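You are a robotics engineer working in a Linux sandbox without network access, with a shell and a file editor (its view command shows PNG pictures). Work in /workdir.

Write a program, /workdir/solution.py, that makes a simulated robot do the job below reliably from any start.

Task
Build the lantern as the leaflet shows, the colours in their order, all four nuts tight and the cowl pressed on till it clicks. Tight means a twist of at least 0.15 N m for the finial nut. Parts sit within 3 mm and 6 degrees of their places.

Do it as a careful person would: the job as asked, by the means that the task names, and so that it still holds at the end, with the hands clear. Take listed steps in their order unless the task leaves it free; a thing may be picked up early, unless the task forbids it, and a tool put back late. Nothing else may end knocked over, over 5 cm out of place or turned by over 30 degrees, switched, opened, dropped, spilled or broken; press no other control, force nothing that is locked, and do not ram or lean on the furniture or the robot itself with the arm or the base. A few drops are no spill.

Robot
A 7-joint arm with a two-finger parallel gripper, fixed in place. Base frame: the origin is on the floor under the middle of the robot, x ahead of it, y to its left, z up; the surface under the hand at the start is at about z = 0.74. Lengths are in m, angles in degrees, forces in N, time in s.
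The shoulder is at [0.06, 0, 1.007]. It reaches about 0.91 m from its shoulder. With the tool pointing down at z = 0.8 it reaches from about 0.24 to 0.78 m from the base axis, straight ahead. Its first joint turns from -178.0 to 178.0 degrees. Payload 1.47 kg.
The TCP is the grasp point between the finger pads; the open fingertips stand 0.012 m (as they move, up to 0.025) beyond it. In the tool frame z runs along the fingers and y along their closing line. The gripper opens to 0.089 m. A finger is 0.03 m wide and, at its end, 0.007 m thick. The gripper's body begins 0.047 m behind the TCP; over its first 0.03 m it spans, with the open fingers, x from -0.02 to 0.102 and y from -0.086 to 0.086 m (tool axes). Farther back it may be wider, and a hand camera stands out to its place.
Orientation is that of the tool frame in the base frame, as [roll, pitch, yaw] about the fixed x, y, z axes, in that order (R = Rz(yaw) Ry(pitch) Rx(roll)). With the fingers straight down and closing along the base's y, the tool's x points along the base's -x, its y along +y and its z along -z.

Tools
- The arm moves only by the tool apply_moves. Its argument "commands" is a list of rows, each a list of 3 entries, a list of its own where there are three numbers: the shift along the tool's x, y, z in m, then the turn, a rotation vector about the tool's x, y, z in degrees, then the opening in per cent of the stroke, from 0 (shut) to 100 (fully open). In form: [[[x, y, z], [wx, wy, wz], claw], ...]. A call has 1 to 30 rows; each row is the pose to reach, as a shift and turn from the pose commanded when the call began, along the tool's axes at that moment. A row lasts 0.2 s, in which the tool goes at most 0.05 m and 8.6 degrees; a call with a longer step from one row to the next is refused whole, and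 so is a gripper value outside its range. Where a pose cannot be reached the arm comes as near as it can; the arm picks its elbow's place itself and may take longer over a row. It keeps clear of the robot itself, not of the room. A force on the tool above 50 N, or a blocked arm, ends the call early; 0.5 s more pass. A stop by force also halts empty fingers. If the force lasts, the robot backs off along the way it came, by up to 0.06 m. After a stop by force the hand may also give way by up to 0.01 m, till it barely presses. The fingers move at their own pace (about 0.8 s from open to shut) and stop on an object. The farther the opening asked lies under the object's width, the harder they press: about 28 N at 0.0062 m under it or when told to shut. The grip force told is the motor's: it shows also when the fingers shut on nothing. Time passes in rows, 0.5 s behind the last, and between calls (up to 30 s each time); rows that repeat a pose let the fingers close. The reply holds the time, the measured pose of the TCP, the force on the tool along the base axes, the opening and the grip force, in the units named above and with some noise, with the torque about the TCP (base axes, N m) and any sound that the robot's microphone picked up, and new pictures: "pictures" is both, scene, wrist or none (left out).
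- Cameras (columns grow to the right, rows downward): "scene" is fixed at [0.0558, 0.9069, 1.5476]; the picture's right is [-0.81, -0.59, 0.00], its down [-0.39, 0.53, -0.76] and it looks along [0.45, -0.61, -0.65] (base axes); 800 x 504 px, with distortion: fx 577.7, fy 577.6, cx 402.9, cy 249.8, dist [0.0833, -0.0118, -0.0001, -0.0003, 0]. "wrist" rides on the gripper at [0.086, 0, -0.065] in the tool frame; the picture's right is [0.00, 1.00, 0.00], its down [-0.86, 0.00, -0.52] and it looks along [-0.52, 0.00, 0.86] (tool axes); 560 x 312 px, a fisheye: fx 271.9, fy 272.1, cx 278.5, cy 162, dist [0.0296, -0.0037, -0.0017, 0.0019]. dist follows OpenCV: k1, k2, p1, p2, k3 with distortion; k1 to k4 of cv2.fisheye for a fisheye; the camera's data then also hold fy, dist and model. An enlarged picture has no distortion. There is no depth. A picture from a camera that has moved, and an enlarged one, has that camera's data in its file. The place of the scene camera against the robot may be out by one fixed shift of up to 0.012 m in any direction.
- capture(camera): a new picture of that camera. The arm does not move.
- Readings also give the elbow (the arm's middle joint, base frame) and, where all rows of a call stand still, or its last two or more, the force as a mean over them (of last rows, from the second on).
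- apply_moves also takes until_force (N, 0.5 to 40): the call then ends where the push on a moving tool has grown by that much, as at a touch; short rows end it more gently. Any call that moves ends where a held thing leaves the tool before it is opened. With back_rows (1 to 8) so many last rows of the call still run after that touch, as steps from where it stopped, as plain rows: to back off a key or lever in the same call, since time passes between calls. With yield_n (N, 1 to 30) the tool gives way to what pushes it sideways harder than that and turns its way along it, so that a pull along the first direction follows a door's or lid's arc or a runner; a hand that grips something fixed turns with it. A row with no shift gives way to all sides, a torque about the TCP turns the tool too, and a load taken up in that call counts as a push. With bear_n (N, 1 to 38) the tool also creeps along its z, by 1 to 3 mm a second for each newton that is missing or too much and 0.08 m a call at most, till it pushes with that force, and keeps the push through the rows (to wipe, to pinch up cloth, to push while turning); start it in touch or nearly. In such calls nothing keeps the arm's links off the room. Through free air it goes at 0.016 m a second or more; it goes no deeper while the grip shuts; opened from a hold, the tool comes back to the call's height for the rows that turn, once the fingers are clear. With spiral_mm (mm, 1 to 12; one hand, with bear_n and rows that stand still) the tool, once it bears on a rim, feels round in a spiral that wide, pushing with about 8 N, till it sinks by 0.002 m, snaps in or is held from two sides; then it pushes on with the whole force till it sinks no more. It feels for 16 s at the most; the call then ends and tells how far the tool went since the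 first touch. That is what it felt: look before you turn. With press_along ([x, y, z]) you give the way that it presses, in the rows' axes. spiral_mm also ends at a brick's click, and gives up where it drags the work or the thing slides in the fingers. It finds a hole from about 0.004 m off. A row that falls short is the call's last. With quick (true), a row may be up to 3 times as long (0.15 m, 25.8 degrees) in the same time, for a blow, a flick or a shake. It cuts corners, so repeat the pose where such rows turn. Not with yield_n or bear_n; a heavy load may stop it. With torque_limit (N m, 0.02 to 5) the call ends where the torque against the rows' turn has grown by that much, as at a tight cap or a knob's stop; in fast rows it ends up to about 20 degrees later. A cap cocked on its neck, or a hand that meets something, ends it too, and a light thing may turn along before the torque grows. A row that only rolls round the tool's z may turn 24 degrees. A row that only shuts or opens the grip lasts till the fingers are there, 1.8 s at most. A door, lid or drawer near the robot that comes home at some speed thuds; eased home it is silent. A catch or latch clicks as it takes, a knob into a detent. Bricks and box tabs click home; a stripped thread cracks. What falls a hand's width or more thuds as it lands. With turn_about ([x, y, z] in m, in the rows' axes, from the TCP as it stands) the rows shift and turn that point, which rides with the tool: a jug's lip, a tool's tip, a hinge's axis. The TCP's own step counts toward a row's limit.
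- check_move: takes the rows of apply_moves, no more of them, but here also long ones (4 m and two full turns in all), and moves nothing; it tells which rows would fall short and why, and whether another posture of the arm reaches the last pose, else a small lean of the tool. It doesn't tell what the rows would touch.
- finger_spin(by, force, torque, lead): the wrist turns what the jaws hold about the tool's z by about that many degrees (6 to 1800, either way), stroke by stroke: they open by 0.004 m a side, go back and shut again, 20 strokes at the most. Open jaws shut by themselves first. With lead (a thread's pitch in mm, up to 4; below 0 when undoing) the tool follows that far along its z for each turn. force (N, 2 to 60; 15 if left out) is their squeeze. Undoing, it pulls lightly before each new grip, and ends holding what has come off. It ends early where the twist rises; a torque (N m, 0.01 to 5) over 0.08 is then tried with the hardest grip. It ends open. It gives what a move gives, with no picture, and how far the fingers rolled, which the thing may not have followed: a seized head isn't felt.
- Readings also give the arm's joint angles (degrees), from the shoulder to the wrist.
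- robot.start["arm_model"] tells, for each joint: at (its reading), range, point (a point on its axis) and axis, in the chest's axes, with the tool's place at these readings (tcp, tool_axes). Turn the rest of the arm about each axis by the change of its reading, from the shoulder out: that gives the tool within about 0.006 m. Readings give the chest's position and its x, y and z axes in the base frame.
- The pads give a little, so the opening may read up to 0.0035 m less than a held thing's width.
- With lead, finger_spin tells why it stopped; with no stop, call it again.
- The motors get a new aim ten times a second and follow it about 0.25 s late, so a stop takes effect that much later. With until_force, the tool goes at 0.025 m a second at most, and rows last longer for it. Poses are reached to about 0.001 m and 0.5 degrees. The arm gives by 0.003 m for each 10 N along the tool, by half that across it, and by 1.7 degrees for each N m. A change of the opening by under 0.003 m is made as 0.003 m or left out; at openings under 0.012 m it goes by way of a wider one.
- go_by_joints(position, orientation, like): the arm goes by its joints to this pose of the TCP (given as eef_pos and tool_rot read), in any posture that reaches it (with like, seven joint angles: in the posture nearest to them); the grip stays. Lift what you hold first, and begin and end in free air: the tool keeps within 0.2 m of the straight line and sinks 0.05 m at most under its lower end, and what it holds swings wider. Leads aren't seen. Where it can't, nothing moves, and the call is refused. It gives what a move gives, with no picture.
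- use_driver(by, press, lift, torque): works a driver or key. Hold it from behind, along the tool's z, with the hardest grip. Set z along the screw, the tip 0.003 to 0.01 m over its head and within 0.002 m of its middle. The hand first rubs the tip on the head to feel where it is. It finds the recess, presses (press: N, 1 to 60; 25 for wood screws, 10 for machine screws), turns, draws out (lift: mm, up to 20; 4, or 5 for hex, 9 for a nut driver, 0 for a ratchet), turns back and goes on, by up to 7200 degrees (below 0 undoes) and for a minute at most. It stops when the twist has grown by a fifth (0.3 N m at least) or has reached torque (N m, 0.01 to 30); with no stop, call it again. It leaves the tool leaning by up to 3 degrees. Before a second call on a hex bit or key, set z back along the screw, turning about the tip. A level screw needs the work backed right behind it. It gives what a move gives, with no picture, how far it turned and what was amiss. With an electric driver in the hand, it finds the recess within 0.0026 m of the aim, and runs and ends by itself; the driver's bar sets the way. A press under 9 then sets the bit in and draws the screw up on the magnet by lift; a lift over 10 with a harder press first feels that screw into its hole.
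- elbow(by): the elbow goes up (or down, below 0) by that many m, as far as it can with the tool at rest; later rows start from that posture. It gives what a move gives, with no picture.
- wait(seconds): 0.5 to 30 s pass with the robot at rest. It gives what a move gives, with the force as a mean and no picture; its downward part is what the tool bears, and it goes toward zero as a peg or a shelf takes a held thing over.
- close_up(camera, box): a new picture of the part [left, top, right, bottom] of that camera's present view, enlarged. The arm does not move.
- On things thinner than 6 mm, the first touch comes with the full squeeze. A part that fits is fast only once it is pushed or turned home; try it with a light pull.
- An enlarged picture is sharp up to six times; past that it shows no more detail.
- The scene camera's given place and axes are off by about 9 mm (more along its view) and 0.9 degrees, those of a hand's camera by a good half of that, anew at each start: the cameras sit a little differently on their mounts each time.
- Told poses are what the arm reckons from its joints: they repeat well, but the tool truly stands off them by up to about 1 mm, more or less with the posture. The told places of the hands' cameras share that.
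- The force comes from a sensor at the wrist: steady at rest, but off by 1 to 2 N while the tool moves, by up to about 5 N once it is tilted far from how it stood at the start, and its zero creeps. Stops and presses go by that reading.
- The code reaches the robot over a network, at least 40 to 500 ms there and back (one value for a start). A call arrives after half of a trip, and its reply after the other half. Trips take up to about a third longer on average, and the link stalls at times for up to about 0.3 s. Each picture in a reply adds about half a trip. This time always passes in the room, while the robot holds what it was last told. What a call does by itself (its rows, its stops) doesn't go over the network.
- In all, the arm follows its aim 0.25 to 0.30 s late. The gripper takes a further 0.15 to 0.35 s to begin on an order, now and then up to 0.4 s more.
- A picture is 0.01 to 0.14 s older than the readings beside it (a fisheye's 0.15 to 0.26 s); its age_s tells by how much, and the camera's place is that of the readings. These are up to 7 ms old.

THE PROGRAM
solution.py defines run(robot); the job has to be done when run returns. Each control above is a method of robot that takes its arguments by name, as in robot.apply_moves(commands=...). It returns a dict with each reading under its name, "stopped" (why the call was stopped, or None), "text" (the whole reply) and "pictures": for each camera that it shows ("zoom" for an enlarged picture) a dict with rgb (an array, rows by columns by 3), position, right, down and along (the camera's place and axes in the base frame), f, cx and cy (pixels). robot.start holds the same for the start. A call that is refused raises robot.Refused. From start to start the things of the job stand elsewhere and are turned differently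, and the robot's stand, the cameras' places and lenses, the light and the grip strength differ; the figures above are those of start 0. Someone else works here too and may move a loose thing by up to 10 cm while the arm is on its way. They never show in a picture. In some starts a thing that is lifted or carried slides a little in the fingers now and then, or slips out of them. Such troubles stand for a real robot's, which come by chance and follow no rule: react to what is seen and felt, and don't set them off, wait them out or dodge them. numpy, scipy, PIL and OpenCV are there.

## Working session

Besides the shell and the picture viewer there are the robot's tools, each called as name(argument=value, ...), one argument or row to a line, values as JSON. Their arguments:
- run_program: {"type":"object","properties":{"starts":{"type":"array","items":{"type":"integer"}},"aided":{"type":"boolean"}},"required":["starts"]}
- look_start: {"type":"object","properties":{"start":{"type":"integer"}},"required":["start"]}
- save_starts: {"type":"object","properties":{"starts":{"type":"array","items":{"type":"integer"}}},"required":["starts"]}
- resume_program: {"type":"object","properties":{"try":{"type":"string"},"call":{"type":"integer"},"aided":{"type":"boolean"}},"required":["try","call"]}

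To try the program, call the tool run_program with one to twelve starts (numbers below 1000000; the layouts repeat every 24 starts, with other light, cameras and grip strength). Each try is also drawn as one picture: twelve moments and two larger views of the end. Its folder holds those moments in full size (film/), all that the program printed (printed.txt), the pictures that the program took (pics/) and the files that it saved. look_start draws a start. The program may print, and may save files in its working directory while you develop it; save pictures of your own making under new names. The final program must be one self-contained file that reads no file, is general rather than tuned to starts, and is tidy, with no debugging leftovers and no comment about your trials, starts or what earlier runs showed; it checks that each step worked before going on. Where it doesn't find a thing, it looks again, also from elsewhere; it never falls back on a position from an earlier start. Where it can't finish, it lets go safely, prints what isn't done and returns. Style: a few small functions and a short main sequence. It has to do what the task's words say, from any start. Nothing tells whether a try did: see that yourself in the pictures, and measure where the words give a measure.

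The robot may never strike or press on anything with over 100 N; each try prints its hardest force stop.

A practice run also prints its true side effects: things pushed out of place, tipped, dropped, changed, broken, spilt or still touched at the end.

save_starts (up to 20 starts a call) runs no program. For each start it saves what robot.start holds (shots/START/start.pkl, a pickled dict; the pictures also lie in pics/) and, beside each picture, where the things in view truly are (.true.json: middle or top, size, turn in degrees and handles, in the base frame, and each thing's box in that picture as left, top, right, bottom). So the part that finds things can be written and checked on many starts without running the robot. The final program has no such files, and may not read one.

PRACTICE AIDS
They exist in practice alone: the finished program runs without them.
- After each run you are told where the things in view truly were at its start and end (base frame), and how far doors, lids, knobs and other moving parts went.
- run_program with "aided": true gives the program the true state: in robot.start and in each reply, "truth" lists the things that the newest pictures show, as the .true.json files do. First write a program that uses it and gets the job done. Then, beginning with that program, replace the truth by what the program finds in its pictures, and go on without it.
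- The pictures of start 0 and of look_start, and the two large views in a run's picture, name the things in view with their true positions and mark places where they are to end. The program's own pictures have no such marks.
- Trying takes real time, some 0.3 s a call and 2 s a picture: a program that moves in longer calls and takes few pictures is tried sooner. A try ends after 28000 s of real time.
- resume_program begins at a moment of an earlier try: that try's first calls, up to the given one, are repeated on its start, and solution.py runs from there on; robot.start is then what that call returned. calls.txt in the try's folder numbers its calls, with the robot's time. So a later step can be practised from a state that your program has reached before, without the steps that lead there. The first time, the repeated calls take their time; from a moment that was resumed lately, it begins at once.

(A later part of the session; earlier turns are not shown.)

run_program(
  starts=[156,157,158,159,160,161,162,163,164,165,166,167],
)

```text
start 156: the program ran to its end; ended at 1570 s after 394 calls; force stops 0; side effects: none; picture: runs/069_start156/film.png
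truly, at the start (base frame, m): candle socket middle [0.535, 0.037, 0.75], turned 12.0 degrees; votive candle middle [0.62, 0.024, 0.767], turned 68.0 degrees; corner post middle [0.734, 0.027, 0.818], turned -78.0 degrees; blue pane middle [0.645, 0.395, 0.802], turned -90.0 degrees; corner post middle [0.747, -0.032, 0.818], turned -78.0 degrees; yellow pane middle [0.545, 0.395, 0.802], turned -90.0 degrees; corner post middle [0.76, -0.09, 0.818], turned -78.0 degrees; red pane middle [0.695, 0.395, 0.802], turned -90.0 degrees; corner post middle [0.773, -0.149, 0.818], turned -78.0 degrees; green pane middle [0.595, 0.395, 0.802], turned -90.0 degrees; lantern roof middle [0.61, 0.599, 0.766], turned -142.0 degrees; finial nut middle [0.49, 0.266, 0.749], turned 131.0 degrees; finial nut middle [0.537, 0.29, 0.749], turned -92.0 degrees; finial nut middle [0.613, -0.092, 0.749], turned 79.0 degrees; finial nut middle [0.714, -0.241, 0.749], turned 162.0 degrees; chimney cowl middle [0.588, -0.222, 0.753], turned 146.0 degrees
truly, at the end (base frame, m): corner post middle [0.698, 0.248, 0.807], turned 0.0 degrees; corner post middle [0.602, 0.248, 0.807], turned -88.0 degrees; corner post middle [0.602, 0.152, 0.807], turned -90.0 degrees; green pane middle [0.651, 0.249, 0.809], turned 180.0 degrees; lantern roof middle [0.65, 0.201, 0.885], turned 180.0 degrees; finial nut middle [0.698, 0.248, 0.875], turned 96.0 degrees; finial nut middle [0.698, 0.152, 0.875], turned -112.0 degrees; finial nut middle [0.602, 0.248, 0.875], turned 88.0 degrees; finial nut middle [0.602, 0.152, 0.875], turned 169.0 degrees; chimney cowl middle [0.65, 0.201, 0.915], turned 173.0 degrees; lantern base middle [0.65, 0.2, 0.807], turned -90.0 degrees; slotted block middle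 [0.62, 0.395, 0.756], turned -90.0 degrees; post block middle [0.754, -0.061, 0.77], turned -78.0 degrees
Setback with the socket: the socket has been moved
Setback with the nut: the arm was stopped: stopped in row 6: the held thing left the tool; the commanded pose is now the measured one
Setback with the cowl: the arm was stopped: stopped in row 15: the held thing left the tool; the commanded pose is now the measured one
The lantern is built.

start 157: the program ran to its end; ended at 1595 s after 375 calls; force stops 0; side effects: none; picture: runs/069_start157/film.png
truly, at the start (base frame, m): candle socket middle [0.365, 0.311, 0.75], turned 170.0 degrees; votive candle middle [0.286, 0.035, 0.767], turned -31.0 degrees; corner post middle [0.687, 0.083, 0.818], turned -83.0 degrees; blue pane middle [0.489, 0.432, 0.802], turned -78.0 degrees; corner post middle [0.695, 0.023, 0.818], turned -83.0 degrees; yellow pane middle [0.391, 0.412, 0.802], turned -78.0 degrees; corner post middle [0.703, -0.036, 0.818], turned -83.0 degrees; red pane middle [0.538, 0.443, 0.802], turned -78.0 degrees; corner post middle [0.71, -0.096, 0.818], turned -83.0 degrees; green pane middle [0.44, 0.422, 0.802], turned -78.0 degrees; lantern roof middle [0.595, 0.611, 0.766], turned 12.0 degrees; finial nut middle [0.511, 0.086, 0.749], turned 125.0 degrees; finial nut middle [0.647, 0.181, 0.749], turned 36.0 degrees; finial nut middle [0.371, 0.114, 0.749], turned -121.0 degrees; finial nut middle [0.495, -0.032, 0.749], turned -141.0 degrees; chimney cowl middle [0.367, 0.04, 0.753], turned 0.0 degrees
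truly, at the end (base frame, m): corner post middle [0.548, 0.248, 0.807], turned -180.0 degrees; blue pane middle [0.452, 0.199, 0.809], turned -90.0 degrees; corner post middle [0.452, 0.248, 0.807], turned 1.0 degrees; corner post middle [0.452, 0.152, 0.807], turned -90.0 degrees; green pane middle [0.5, 0.248, 0.809], turned -180.0 degrees; lantern roof middle [0.5, 0.2, 0.885], turned 0.0 degrees; finial nut middle [0.452, 0.248, 0.875], turned 180.0 degrees; finial nut middle [0.452, 0.152, 0.875], turned 37.0 degrees; finial nut middle [0.548, 0.248, 0.875], turned -96.0 degrees; finial nut middle [0.548, 0.152, 0.875], turned -146.0 degrees; chimney cowl middle [0.5, 0.2, 0.915], turned 29.0 degrees; lantern base middle [0.5, 0.2, 0.807], turned -90.0 degrees; slotted block middle [0.464, 0.427, 0.756], turned -78.0 degrees; post block middle [0.698, -0.006, 0.77], turned -83.0 degrees
Setback with the roof: the arm was stopped: stopped in row 5: the held thing left the tool; the commanded pose is now the measured one
Setback with the nut: the nut is not where it was seen
The lantern is built.

start 158: the program ran to its end; ended at 1522 s after 356 calls; force stops 0; side effects: none; picture: runs/069_start158/film.png
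truly, at the start (base frame, m): candle socket middle [0.333, 0.311, 0.75], turned -143.0 degrees; votive candle middle [0.329, 0.224, 0.767], turned -116.0 degrees; corner post middle [0.691, 0.132, 0.818], turned -89.0 degrees; blue pane middle [0.482, 0.424, 0.802], turned -87.0 degrees; corner post middle [0.692, 0.072, 0.818], turned -89.0 degrees; yellow pane middle [0.382, 0.419, 0.802], turned -87.0 degrees; corner post middle [0.692, 0.012, 0.818], turned -89.0 degrees; red pane middle [0.532, 0.427, 0.802], turned -87.0 degrees; corner post middle [0.693, -0.048, 0.818], turned -89.0 degrees; green pane middle [0.432, 0.421, 0.802], turned -87.0 degrees; lantern roof middle [0.484, 0.658, 0.766], turned -84.0 degrees; finial nut middle [0.625, -0.093, 0.749], turned -17.0 degrees; finial nut middle [0.525, -0.147, 0.749], turned 31.0 degrees; finial nut middle [0.505, -0.062, 0.749], turned 96.0 degrees; finial nut middle [0.426, 0.046, 0.749], turned -179.0 degrees; chimney cowl middle [0.425, -0.086, 0.753], turned -172.0 degrees
truly, at the end (base frame, m): corner post middle [0.452, 0.202, 0.807], turned -92.0 degrees; blue pane middle [0.453, 0.251, 0.809], turned -90.0 degrees; corner post middle [0.452, 0.298, 0.807], turned -180.0 degrees; corner post middle [0.548, 0.298, 0.807], turned -180.0 degrees; green pane middle [0.5, 0.298, 0.809], turned -180.0 degrees; lantern roof middle [0.5, 0.249, 0.885], turned -90.0 degrees; finial nut middle [0.452, 0.202, 0.875], turned 5.0 degrees; finial nut middle [0.452, 0.298, 0.875], turned 70.0 degrees; finial nut middle [0.548, 0.202, 0.875], turned 90.0 degrees; finial nut middle [0.548, 0.298, 0.875], turned -130.0 degrees; chimney cowl middle [0.5, 0.249, 0.915], turned -129.0 degrees; lantern base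 middle [0.5, 0.25, 0.807], turned -90.0 degrees; slotted block middle [0.457, 0.423, 0.756], turned -87.0 degrees; post block middle [0.692, 0.042, 0.77], turned -89.0 degrees
Setback with the nut: the arm was stopped: stopped in row 7: the held thing left the tool; the commanded pose is now the measured one
The lantern is built.

start 159: the program ran to its end; ended at 1616 s after 393 calls; force stops 0; side effects: none; picture: runs/069_start159/film.png
truly, at the start (base frame, m): candle socket middle [0.408, 0.042, 0.75], turned 159.0 degrees; votive candle middle [0.543, -0.252, 0.767], turned -173.0 degrees; corner post middle [0.639, 0.043, 0.818], turned -93.0 degrees; blue pane middle [0.642, 0.426, 0.802], turned -81.0 degrees; corner post middle [0.635, -0.017, 0.818], turned -93.0 degrees; yellow pane middle [0.543, 0.411, 0.802], turned -81.0 degrees; corner post middle [0.632, -0.077, 0.818], turned -93.0 degrees; red pane middle [0.692, 0.434, 0.802], turned -81.0 degrees; corner post middle [0.629, -0.137, 0.818], turned -93.0 degrees; green pane middle [0.593, 0.418, 0.802], turned -81.0 degrees; lantern roof middle [0.569, 0.598, 0.766], turned 161.0 degrees; finial nut middle [0.795, -0.108, 0.749], turned -104.0 degrees; finial nut middle [0.685, 0.192, 0.749], turned -167.0 degrees; finial nut middle [0.515, -0.021, 0.749], turned -160.0 degrees; finial nut middle [0.649, -0.206, 0.749], turned 133.0 degrees; chimney cowl middle [0.46, -0.086, 0.753], turned -134.0 degrees
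truly, at the end (base frame, m): corner post middle [0.502, 0.248, 0.807], turned -90.0 degrees; blue pane middle [0.503, 0.2, 0.809], turned -90.0 degrees; yellow pane middle [0.551, 0.152, 0.809], turned 180.0 degrees; corner post middle [0.598, 0.152, 0.807], turned 0.0 degrees; corner post middle [0.502, 0.152, 0.807], turned -90.0 degrees; lantern roof middle [0.551, 0.2, 0.885], turned 90.0 degrees; finial nut middle [0.502, 0.152, 0.875], turned -96.0 degrees; finial nut middle [0.502, 0.248, 0.875], turned -172.0 degrees; finial nut middle [0.598, 0.248, 0.875], turned -151.0 degrees; finial nut middle [0.598, 0.152, 0.875], turned -173.0 degrees; chimney cowl middle [0.551, 0.2, 0.915], turned -90.0 degrees; lantern base middle [0.55, 0.2, 0.807], turned -90.0 degrees; slotted block middle [0.617, 0.422, 0.756], turned -81.0 degrees; post block middle [0.634, -0.047, 0.77], turned -93.0 degrees
Setback with the nut: the nut has been moved
Setback with the nut: the arm was stopped: stopped in row 6: the held thing left the tool; the commanded pose is now the measured one
The lantern is built.

start 160: the program ran to its end; ended at 1467 s after 308 calls; force stops 0; side effects: none; picture: runs/069_start160/film.png
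truly, at the start (base frame, m): candle socket middle [0.716, 0.047, 0.75], turned -44.0 degrees; votive candle middle [0.412, -0.367, 0.767], turned -93.0 degrees; corner post middle [0.665, -0.089, 0.818], turned -89.0 degrees; blue pane middle [0.641, 0.327, 0.802], turned -100.0 degrees; corner post middle [0.666, -0.149, 0.818], turned -89.0 degrees; yellow pane middle [0.542, 0.345, 0.802], turned -100.0 degrees; corner post middle [0.668, -0.209, 0.818], turned -89.0 degrees; red pane middle [0.69, 0.318, 0.802], turned -100.0 degrees; corner post middle [0.669, -0.269, 0.818], turned -89.0 degrees; green pane middle [0.591, 0.336, 0.802], turned -100.0 degrees; lantern roof middle [0.52, 0.513, 0.766], turned -8.0 degrees; finial nut middle [0.548, -0.1, 0.749], turned 133.0 degrees; finial nut middle [0.591, -0.05, 0.749], turned 111.0 degrees; finial nut middle [0.416, 0.175, 0.749], turned -61.0 degrees; finial nut middle [0.755, -0.333, 0.749], turned -34.0 degrees; chimney cowl middle [0.544, -0.183, 0.753], turned -165.0 degrees
truly, at the end (base frame, m): corner post middle [0.598, 0.148, 0.807], turned 0.0 degrees; blue pane middle [0.502, 0.1, 0.809], turned -90.0 degrees; corner post middle [0.502, 0.149, 0.807], turned 0.0 degrees; corner post middle [0.502, 0.052, 0.807], turned -90.0 degrees; green pane middle [0.55, 0.148, 0.809], turned -180.0 degrees; lantern roof middle [0.55, 0.1, 0.885], turned 0.0 degrees; finial nut middle [0.598, 0.052, 0.875], turned 126.0 degrees; finial nut middle [0.502, 0.148, 0.875], turned 134.0 degrees; finial nut middle [0.598, 0.148, 0.875], turned -97.0 degrees; finial nut middle [0.502, 0.052, 0.875], turned -12.0 degrees; chimney cowl middle [0.55, 0.1, 0.915], turned -135.0 degrees; lantern base middle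 [0.55, 0.1, 0.807], turned -90.0 degrees; slotted block middle [0.616, 0.332, 0.756], turned -100.0 degrees
The lantern is built.

start 161: the program ran to its end; ended at 1541 s after 335 calls; force stops 0; side effects: none; picture: runs/069_start161/film.png
truly, at the start (base frame, m): candle socket middle [0.406, -0.06, 0.75], turned -9.0 degrees; votive candle middle [0.417, 0.206, 0.767], turned 42.0 degrees; corner post middle [0.692, 0.117, 0.818], turned -113.0 degrees; blue pane middle [0.471, 0.451, 0.802], turned -81.0 degrees; corner post middle [0.669, 0.061, 0.818], turned -113.0 degrees; yellow pane middle [0.372, 0.436, 0.802], turned -81.0 degrees; corner post middle [0.645, 0.006, 0.818], turned -113.0 degrees; red pane middle [0.521, 0.459, 0.802], turned -81.0 degrees; corner post middle [0.622, -0.049, 0.818], turned -113.0 degrees; green pane middle [0.422, 0.444, 0.802], turned -81.0 degrees; lantern roof middle [0.542, 0.681, 0.766], turned 104.0 degrees; finial nut middle [0.676, 0.239, 0.749], turned 104.0 degrees; finial nut middle [0.369, 0.279, 0.749], turned 115.0 degrees; finial nut middle [0.451, -0.195, 0.749], turned -11.0 degrees; finial nut middle [0.733, -0.187, 0.749], turned -163.0 degrees; chimney cowl middle [0.532, -0.134, 0.753], turned -64.0 degrees
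truly, at the end (base frame, m): corner post middle [0.502, 0.202, 0.807], turned -91.0 degrees; blue pane middle [0.501, 0.25, 0.809], turned -90.0 degrees; corner post middle [0.502, 0.298, 0.807], turned -180.0 degrees; corner post middle [0.598, 0.298, 0.807], turned 179.0 degrees; green pane middle [0.55, 0.298, 0.809], turned 180.0 degrees; lantern roof middle [0.55, 0.25, 0.885], turned 0.0 degrees; finial nut middle [0.502, 0.298, 0.875], turned 129.0 degrees; finial nut middle [0.598, 0.298, 0.875], turned 80.0 degrees; finial nut middle [0.598, 0.202, 0.875], turned 12.0 degrees; finial nut middle [0.502, 0.202, 0.875], turned -140.0 degrees; chimney cowl middle [0.55, 0.25, 0.915], turned -18.0 degrees; lantern base middle [0.55, 0.25, 0.807], turned -90.0 degrees; slotted block middle [0.446, 0.448, 0.756], turned -81.0 degrees; post block middle [0.657, 0.034, 0.77], turned -113.0 degrees
Setback with the candle: the candle has been moved
The lantern is built.

start 162: the program ran to its end; ended at 1430 s after 307 calls; force stops 0; side effects: none; picture: runs/069_start162/film.png
truly, at the start (base frame, m): candle socket middle [0.407, 0.152, 0.75], turned -177.0 degrees; votive candle middle [0.438, -0.269, 0.767], turned 115.0 degrees; corner post middle [0.638, 0.039, 0.818], turned -89.0 degrees; blue pane middle [0.673, 0.39, 0.802], turned -103.0 degrees; corner post middle [0.639, -0.021, 0.818], turned -89.0 degrees; yellow pane middle [0.575, 0.412, 0.802], turned -103.0 degrees; corner post middle [0.64, -0.081, 0.818], turned -89.0 degrees; red pane middle [0.722, 0.379, 0.802], turned -103.0 degrees; corner post middle [0.641, -0.141, 0.818], turned -89.0 degrees; green pane middle [0.624, 0.401, 0.802], turned -103.0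 degrees; lantern roof middle [0.591, 0.592, 0.766], turned 118.0 degrees; finial nut middle [0.672, 0.132, 0.749], turned -159.0 degrees; finial nut middle [0.498, 0.044, 0.749], turned -163.0 degrees; finial nut middle [0.425, -0.061, 0.749], turned 34.0 degrees; finial nut middle [0.754, -0.079, 0.749], turned -44.0 degrees; chimney cowl middle [0.448, -0.121, 0.753], turned 114.0 degrees
truly, at the end (base frame, m): blue pane middle [0.502, 0.2, 0.809], turned -90.0 degrees; corner post middle [0.598, 0.151, 0.807], turned 0.0 degrees; yellow pane middle [0.549, 0.151, 0.809], turned 180.0 degrees; corner post middle [0.502, 0.248, 0.807], turned 1.0 degrees; corner post middle [0.502, 0.152, 0.807], turned -90.0 degrees; lantern roof middle [0.55, 0.2, 0.885], turned 90.0 degrees; finial nut middle [0.502, 0.248, 0.875], turned -120.0 degrees; finial nut middle [0.598, 0.152, 0.875], turned -170.0 degrees; finial nut middle [0.598, 0.248, 0.875], turned 44.0 degrees; finial nut middle [0.502, 0.152, 0.875], turned -51.0 degrees; chimney cowl middle [0.55, 0.2, 0.915], turned 145.0 degrees; lantern base middle [0.55, 0.2, 0.807], turned -90.0 degrees; slotted block middle [0.648, 0.395, 0.756], turned -103.0 degrees; post block middle [0.639, -0.051, 0.77], turned -89.0 degrees
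The lantern is built.

start 163: the program ran to its end; ended at 1467 s after 332 calls; force stops 0; side effects: none; picture: runs/069_start163/film.png
truly, at the start (base frame, m): candle socket middle [0.364, 0.28, 0.75], turned -35.0 degrees; votive candle middle [0.413, 0.04, 0.767], turned -161.0 degrees; corner post middle [0.614, 0.113, 0.818], turned -102.0 degrees; blue pane middle [0.508, 0.439, 0.802], turned -76.0 degrees; corner post middle [0.602, 0.054, 0.818], turned -102.0 degrees; yellow pane middle [0.411, 0.414, 0.802], turned -76.0 degrees; corner post middle [0.59, -0.004, 0.818], turned -102.0 degrees; red pane middle [0.557, 0.451, 0.802], turned -76.0 degrees; corner post middle [0.578, -0.063, 0.818], turned -102.0 degrees; green pane middle [0.46, 0.427, 0.802], turned -76.0 degrees; lantern roof middle [0.495, 0.627, 0.766], turned -100.0 degrees; finial nut middle [0.312, -0.033, 0.749], turned 127.0 degrees; finial nut middle [0.623, 0.191, 0.749], turned -100.0 degrees; finial nut middle [0.532, -0.178, 0.749], turned 47.0 degrees; finial nut middle [0.692, -0.201, 0.749], turned 1.0 degrees; chimney cowl middle [0.444, -0.138, 0.753], turned 165.0 degrees
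truly, at the end (base frame, m): corner post middle [0.452, 0.202, 0.807], turned -90.0 degrees; blue pane middle [0.452, 0.25, 0.809], turned -90.0 degrees; corner post middle [0.452, 0.298, 0.807], turned -179.0 degrees; corner post middle [0.548, 0.298, 0.807], turned -179.0 degrees; green pane middle [0.5, 0.298, 0.809], turned 180.0 degrees; lantern roof middle [0.5, 0.25, 0.885], turned -90.0 degrees; finial nut middle [0.548, 0.298, 0.875], turned 137.0 degrees; finial nut middle [0.452, 0.298, 0.875], turned -120.0 degrees; finial nut middle [0.548, 0.202, 0.875], turned 41.0 degrees; finial nut middle [0.452, 0.202, 0.875], turned 9.0 degrees; chimney cowl middle [0.5, 0.25, 0.915], turned -150.0 degrees; lantern base middle [0.5, 0.25, 0.807], turned -90.0 degrees; slotted block middle [0.484, 0.433, 0.756], turned -76.0 degrees; post block middle [0.595, 0.025, 0.77], turned -102.0 degrees
The lantern is built.

start 164: the program ran to its end; ended at 1504 s after 352 calls; force stops 0; side effects: none; picture: runs/069_start164/film.png
truly, at the start (base frame, m): candle socket middle [0.827, -0.072, 0.75], turned 79.0 degrees; votive candle middle [0.468, 0.04, 0.767], turned -96.0 degrees; corner post middle [0.611, -0.057, 0.818], turned -82.0 degrees; blue pane middle [0.634, 0.313, 0.802], turned -85.0 degrees; corner post middle [0.619, -0.117, 0.818], turned -82.0 degrees; yellow pane middle [0.534, 0.305, 0.802], turned -85.0 degrees; corner post middle [0.627, -0.176, 0.818], turned -82.0 degrees; red pane middle [0.684, 0.317, 0.802], turned -85.0 degrees; corner post middle [0.635, -0.236, 0.818], turned -82.0 degrees; green pane middle [0.584, 0.309, 0.802], turned -85.0 degrees; lantern roof middle [0.637, 0.525, 0.766],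 turned -54.0 degrees; finial nut middle [0.743, 0.135, 0.749], turned -17.0 degrees; finial nut middle [0.466, -0.075, 0.749], turned -39.0 degrees; finial nut middle [0.525, -0.101, 0.749], turned 5.0 degrees; finial nut middle [0.507, -0.354, 0.749], turned 82.0 degrees; chimney cowl middle [0.441, -0.339, 0.753], turned -9.0 degrees
truly, at the end (base frame, m): corner post middle [0.648, 0.148, 0.807], turned -1.0 degrees; blue pane middle [0.552, 0.099, 0.809], turned -90.0 degrees; corner post middle [0.552, 0.148, 0.807], turned 1.0 degrees; corner post middle [0.552, 0.052, 0.807], turned -92.0 degrees; green pane middle [0.6, 0.148, 0.809], turned -180.0 degrees; lantern roof middle [0.599, 0.101, 0.885], turned -90.0 degrees; finial nut middle [0.552, 0.052, 0.875], turned -26.0 degrees; finial nut middle [0.648, 0.148, 0.875], turned -30.0 degrees; finial nut middle [0.648, 0.052, 0.875], turned -3.0 degrees; finial nut middle [0.552, 0.148, 0.875], turned 121.0 degrees; chimney cowl middle [0.599, 0.101, 0.915], turned 52.0 degrees; lantern base middle [0.6, 0.1, 0.807], turned -90.0 degrees; slotted block middle [0.609, 0.311, 0.756], turned -85.0 degrees; post block middle [0.622, -0.147, 0.77], turned -82.0 degrees
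Setback with the roof: the arm was stopped: stopped in row 4: the held thing left the tool; the commanded pose is now the measured one
The lantern is built.

start 165: the program ran to its end; ended at 1531 s after 360 calls; force stops 0; side effects: none; picture: runs/069_start165/film.png
truly, at the start (base frame, m): candle socket middle [0.203, 0.702, 0.75], turned -82.0 degrees; votive candle middle [0.462, 0.433, 0.767], turned -70.0 degrees; corner post middle [0.427, 0.55, 0.818], turned 6.0 degrees; blue pane middle [0.014, 0.595, 0.802], turned -9.0 degrees; corner post middle [0.487, 0.555, 0.818], turned 6.0 degrees; yellow pane middle [-0.001, 0.496, 0.802], turned -9.0 degrees; corner post middle [0.547, 0.561, 0.818], turned 6.0 degrees; red pane middle [0.022, 0.644, 0.802], turned -9.0 degrees; corner post middle [0.606, 0.567, 0.818], turned 6.0 degrees; green pane middle [0.006, 0.546, 0.802], turned -9.0 degrees; lantern roof middle [-0.215, 0.51, 0.766], turned 58.0 degrees; finial nut middle [0.481, 0.692, 0.749], turned -66.0 degrees; finial nut middle [0.391, 0.383, 0.749], turned -99.0 degrees; finial nut middle [0.317, 0.421, 0.749], turned 98.0 degrees; finial nut middle [0.534, 0.345, 0.749], turned -31.0 degrees; chimney cowl middle [0.239, 0.361, 0.753], turned -29.0 degrees
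truly, at the end (base frame, m): corner post middle [0.152, 0.548, 0.807], turned 89.0 degrees; corner post middle [0.152, 0.452, 0.807], turned 90.0 degrees; green pane middle [0.153, 0.5, 0.809], turned -90.0 degrees; lantern roof middle [0.2, 0.499, 0.885], turned 0.0 degrees; finial nut middle [0.248, 0.452, 0.875], turned -45.0 degrees; finial nut middle [0.248, 0.548, 0.875], turned -89.0 degrees; finial nut middle [0.152, 0.548, 0.875], turned 122.0 degrees; finial nut middle [0.152, 0.452, 0.875], turned -7.0 degrees; chimney cowl middle [0.2, 0.499, 0.915], turned 92.0 degrees; lantern base middle [0.2, 0.5, 0.807], turned 0.0 degrees; slotted block middle [0.01, 0.57, 0.756], turned -9.0 degrees
Setback with the roof: the arm was stopped: stopped in row 12: the held thing left the tool; the commanded pose is now the measured one
The lantern is built.

start 166: the program ran to its end; ended at 1566 s after 386 calls; force stops 0; side effects: none; picture: runs/069_start166/film.png
truly, at the start (base frame, m): candle socket middle [0.437, 0.022, 0.75], turned -81.0 degrees; votive candle middle [0.461, 0.141, 0.767], turned -157.0 degrees; corner post middle [0.763, 0.032, 0.818], turned -86.0 degrees; blue pane middle [0.65, 0.313, 0.802], turned -103.0 degrees; corner post middle [0.767, -0.028, 0.818], turned -86.0 degrees; yellow pane middle [0.553, 0.336, 0.802], turned -103.0 degrees; corner post middle [0.772, -0.088, 0.818], turned -86.0 degrees; red pane middle [0.699, 0.302, 0.802], turned -103.0 degrees; corner post middle [0.776, -0.148, 0.818], turned -86.0 degrees; green pane middle [0.602, 0.325, 0.802], turned -103.0 degrees; lantern roof middle [0.693, 0.539, 0.766], turned 100.0 degrees; finial nut middle [0.478, -0.132, 0.749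], turned -99.0 degrees; finial nut middle [0.553, 0.021, 0.749], turned -173.0 degrees; finial nut middle [0.641, -0.199, 0.749], turned 178.0 degrees; finial nut middle [0.551, -0.272, 0.749], turned -53.0 degrees; chimney cowl middle [0.662, -0.125, 0.753], turned -66.0 degrees
truly, at the end (base frame, m): corner post middle [0.648, 0.198, 0.807], turned -90.0 degrees; blue pane middle [0.551, 0.151, 0.809], turned -90.0 degrees; corner post middle [0.552, 0.198, 0.807], turned -89.0 degrees; corner post middle [0.552, 0.102, 0.807], turned -91.0 degrees; green pane middle [0.6, 0.199, 0.809], turned 180.0 degrees; lantern roof middle [0.599, 0.151, 0.885], turned 0.0 degrees; finial nut middle [0.648, 0.198, 0.875], turned -98.0 degrees; finial nut middle [0.648, 0.102, 0.875], turned -117.0 degrees; finial nut middle [0.552, 0.102, 0.875], turned -174.0 degrees; finial nut middle [0.552, 0.198, 0.875], turned -42.0 degrees; chimney cowl middle [0.599, 0.151, 0.915], turned -35.0 degrees; lantern base middle [0.6, 0.15, 0.807], turned -90.0 degrees; slotted block middle [0.626, 0.319, 0.756], turned -103.0 degrees; post block middle [0.767, -0.058, 0.77], turned -85.0 degrees
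Setback with the nut: the nut has been moved
The lantern is built.

start 167: the program ran to its end; ended at 1648 s after 355 calls; force stops 0; side effects: none; picture: runs/069_start167/film.png
truly, at the start (base frame, m): candle socket middle [0.376, 0.048, 0.75], turned 151.0 degrees; votive candle middle [0.389, -0.059, 0.767], turned -72.0 degrees; corner post middle [0.686, 0.062, 0.818], turned -92.0 degrees; blue pane middle [0.645, 0.316, 0.802], turned -85.0 degrees; corner post middle [0.684, 0.002, 0.818], turned -92.0 degrees; yellow pane middle [0.546, 0.306, 0.802], turned -85.0 degrees; corner post middle [0.681, -0.058, 0.818], turned -92.0 degrees; red pane middle [0.695, 0.32, 0.802], turned -85.0 degrees; corner post middle [0.679, -0.118, 0.818], turned -92.0 degrees; green pane middle [0.595, 0.311, 0.802], turned -85.0 degrees; lantern roof middle [0.453, 0.518, 0.766], turned -28.0 degrees; finial nut middle [0.425, 0.131, 0.749], turned 53.0 degrees; finial nut middle [0.363, 0.141, 0.749], turned 93.0 degrees; finial nut middle [0.6, -0.287, 0.749], turned 91.0 degrees; finial nut middle [0.559, 0.02, 0.749], turned 75.0 degrees; chimney cowl middle [0.536, -0.108, 0.753], turned 164.0 degrees
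truly, at the end (base frame, m): corner post middle [0.502, 0.102, 0.807], turned -89.0 degrees; blue pane middle [0.501, 0.15, 0.809], turned -90.0 degrees; yellow pane middle [0.55, 0.102, 0.809], turned -180.0 degrees; corner post middle [0.598, 0.102, 0.807], turned -2.0 degrees; corner post middle [0.501, 0.198, 0.807], turned -91.0 degrees; lantern roof middle [0.55, 0.15, 0.885], turned -90.0 degrees; finial nut middle [0.598, 0.102, 0.875], turned -132.0 degrees; finial nut middle [0.598, 0.198, 0.875], turned 26.0 degrees; finial nut middle [0.502, 0.102, 0.875], turned 114.0 degrees; finial nut middle [0.502, 0.198, 0.875], turned 145.0 degrees; chimney cowl middle [0.55, 0.15, 0.915], turned -165.0 degrees; lantern base middle [0.55, 0.15, 0.807], turned -90.0 degrees; slotted block middle [0.62, 0.313, 0.756], turned -84.0 degrees; post block middle [0.682, -0.028, 0.77], turned -92.0 degrees
Setback with the nut: the nut has been moved
The lantern is built.
```

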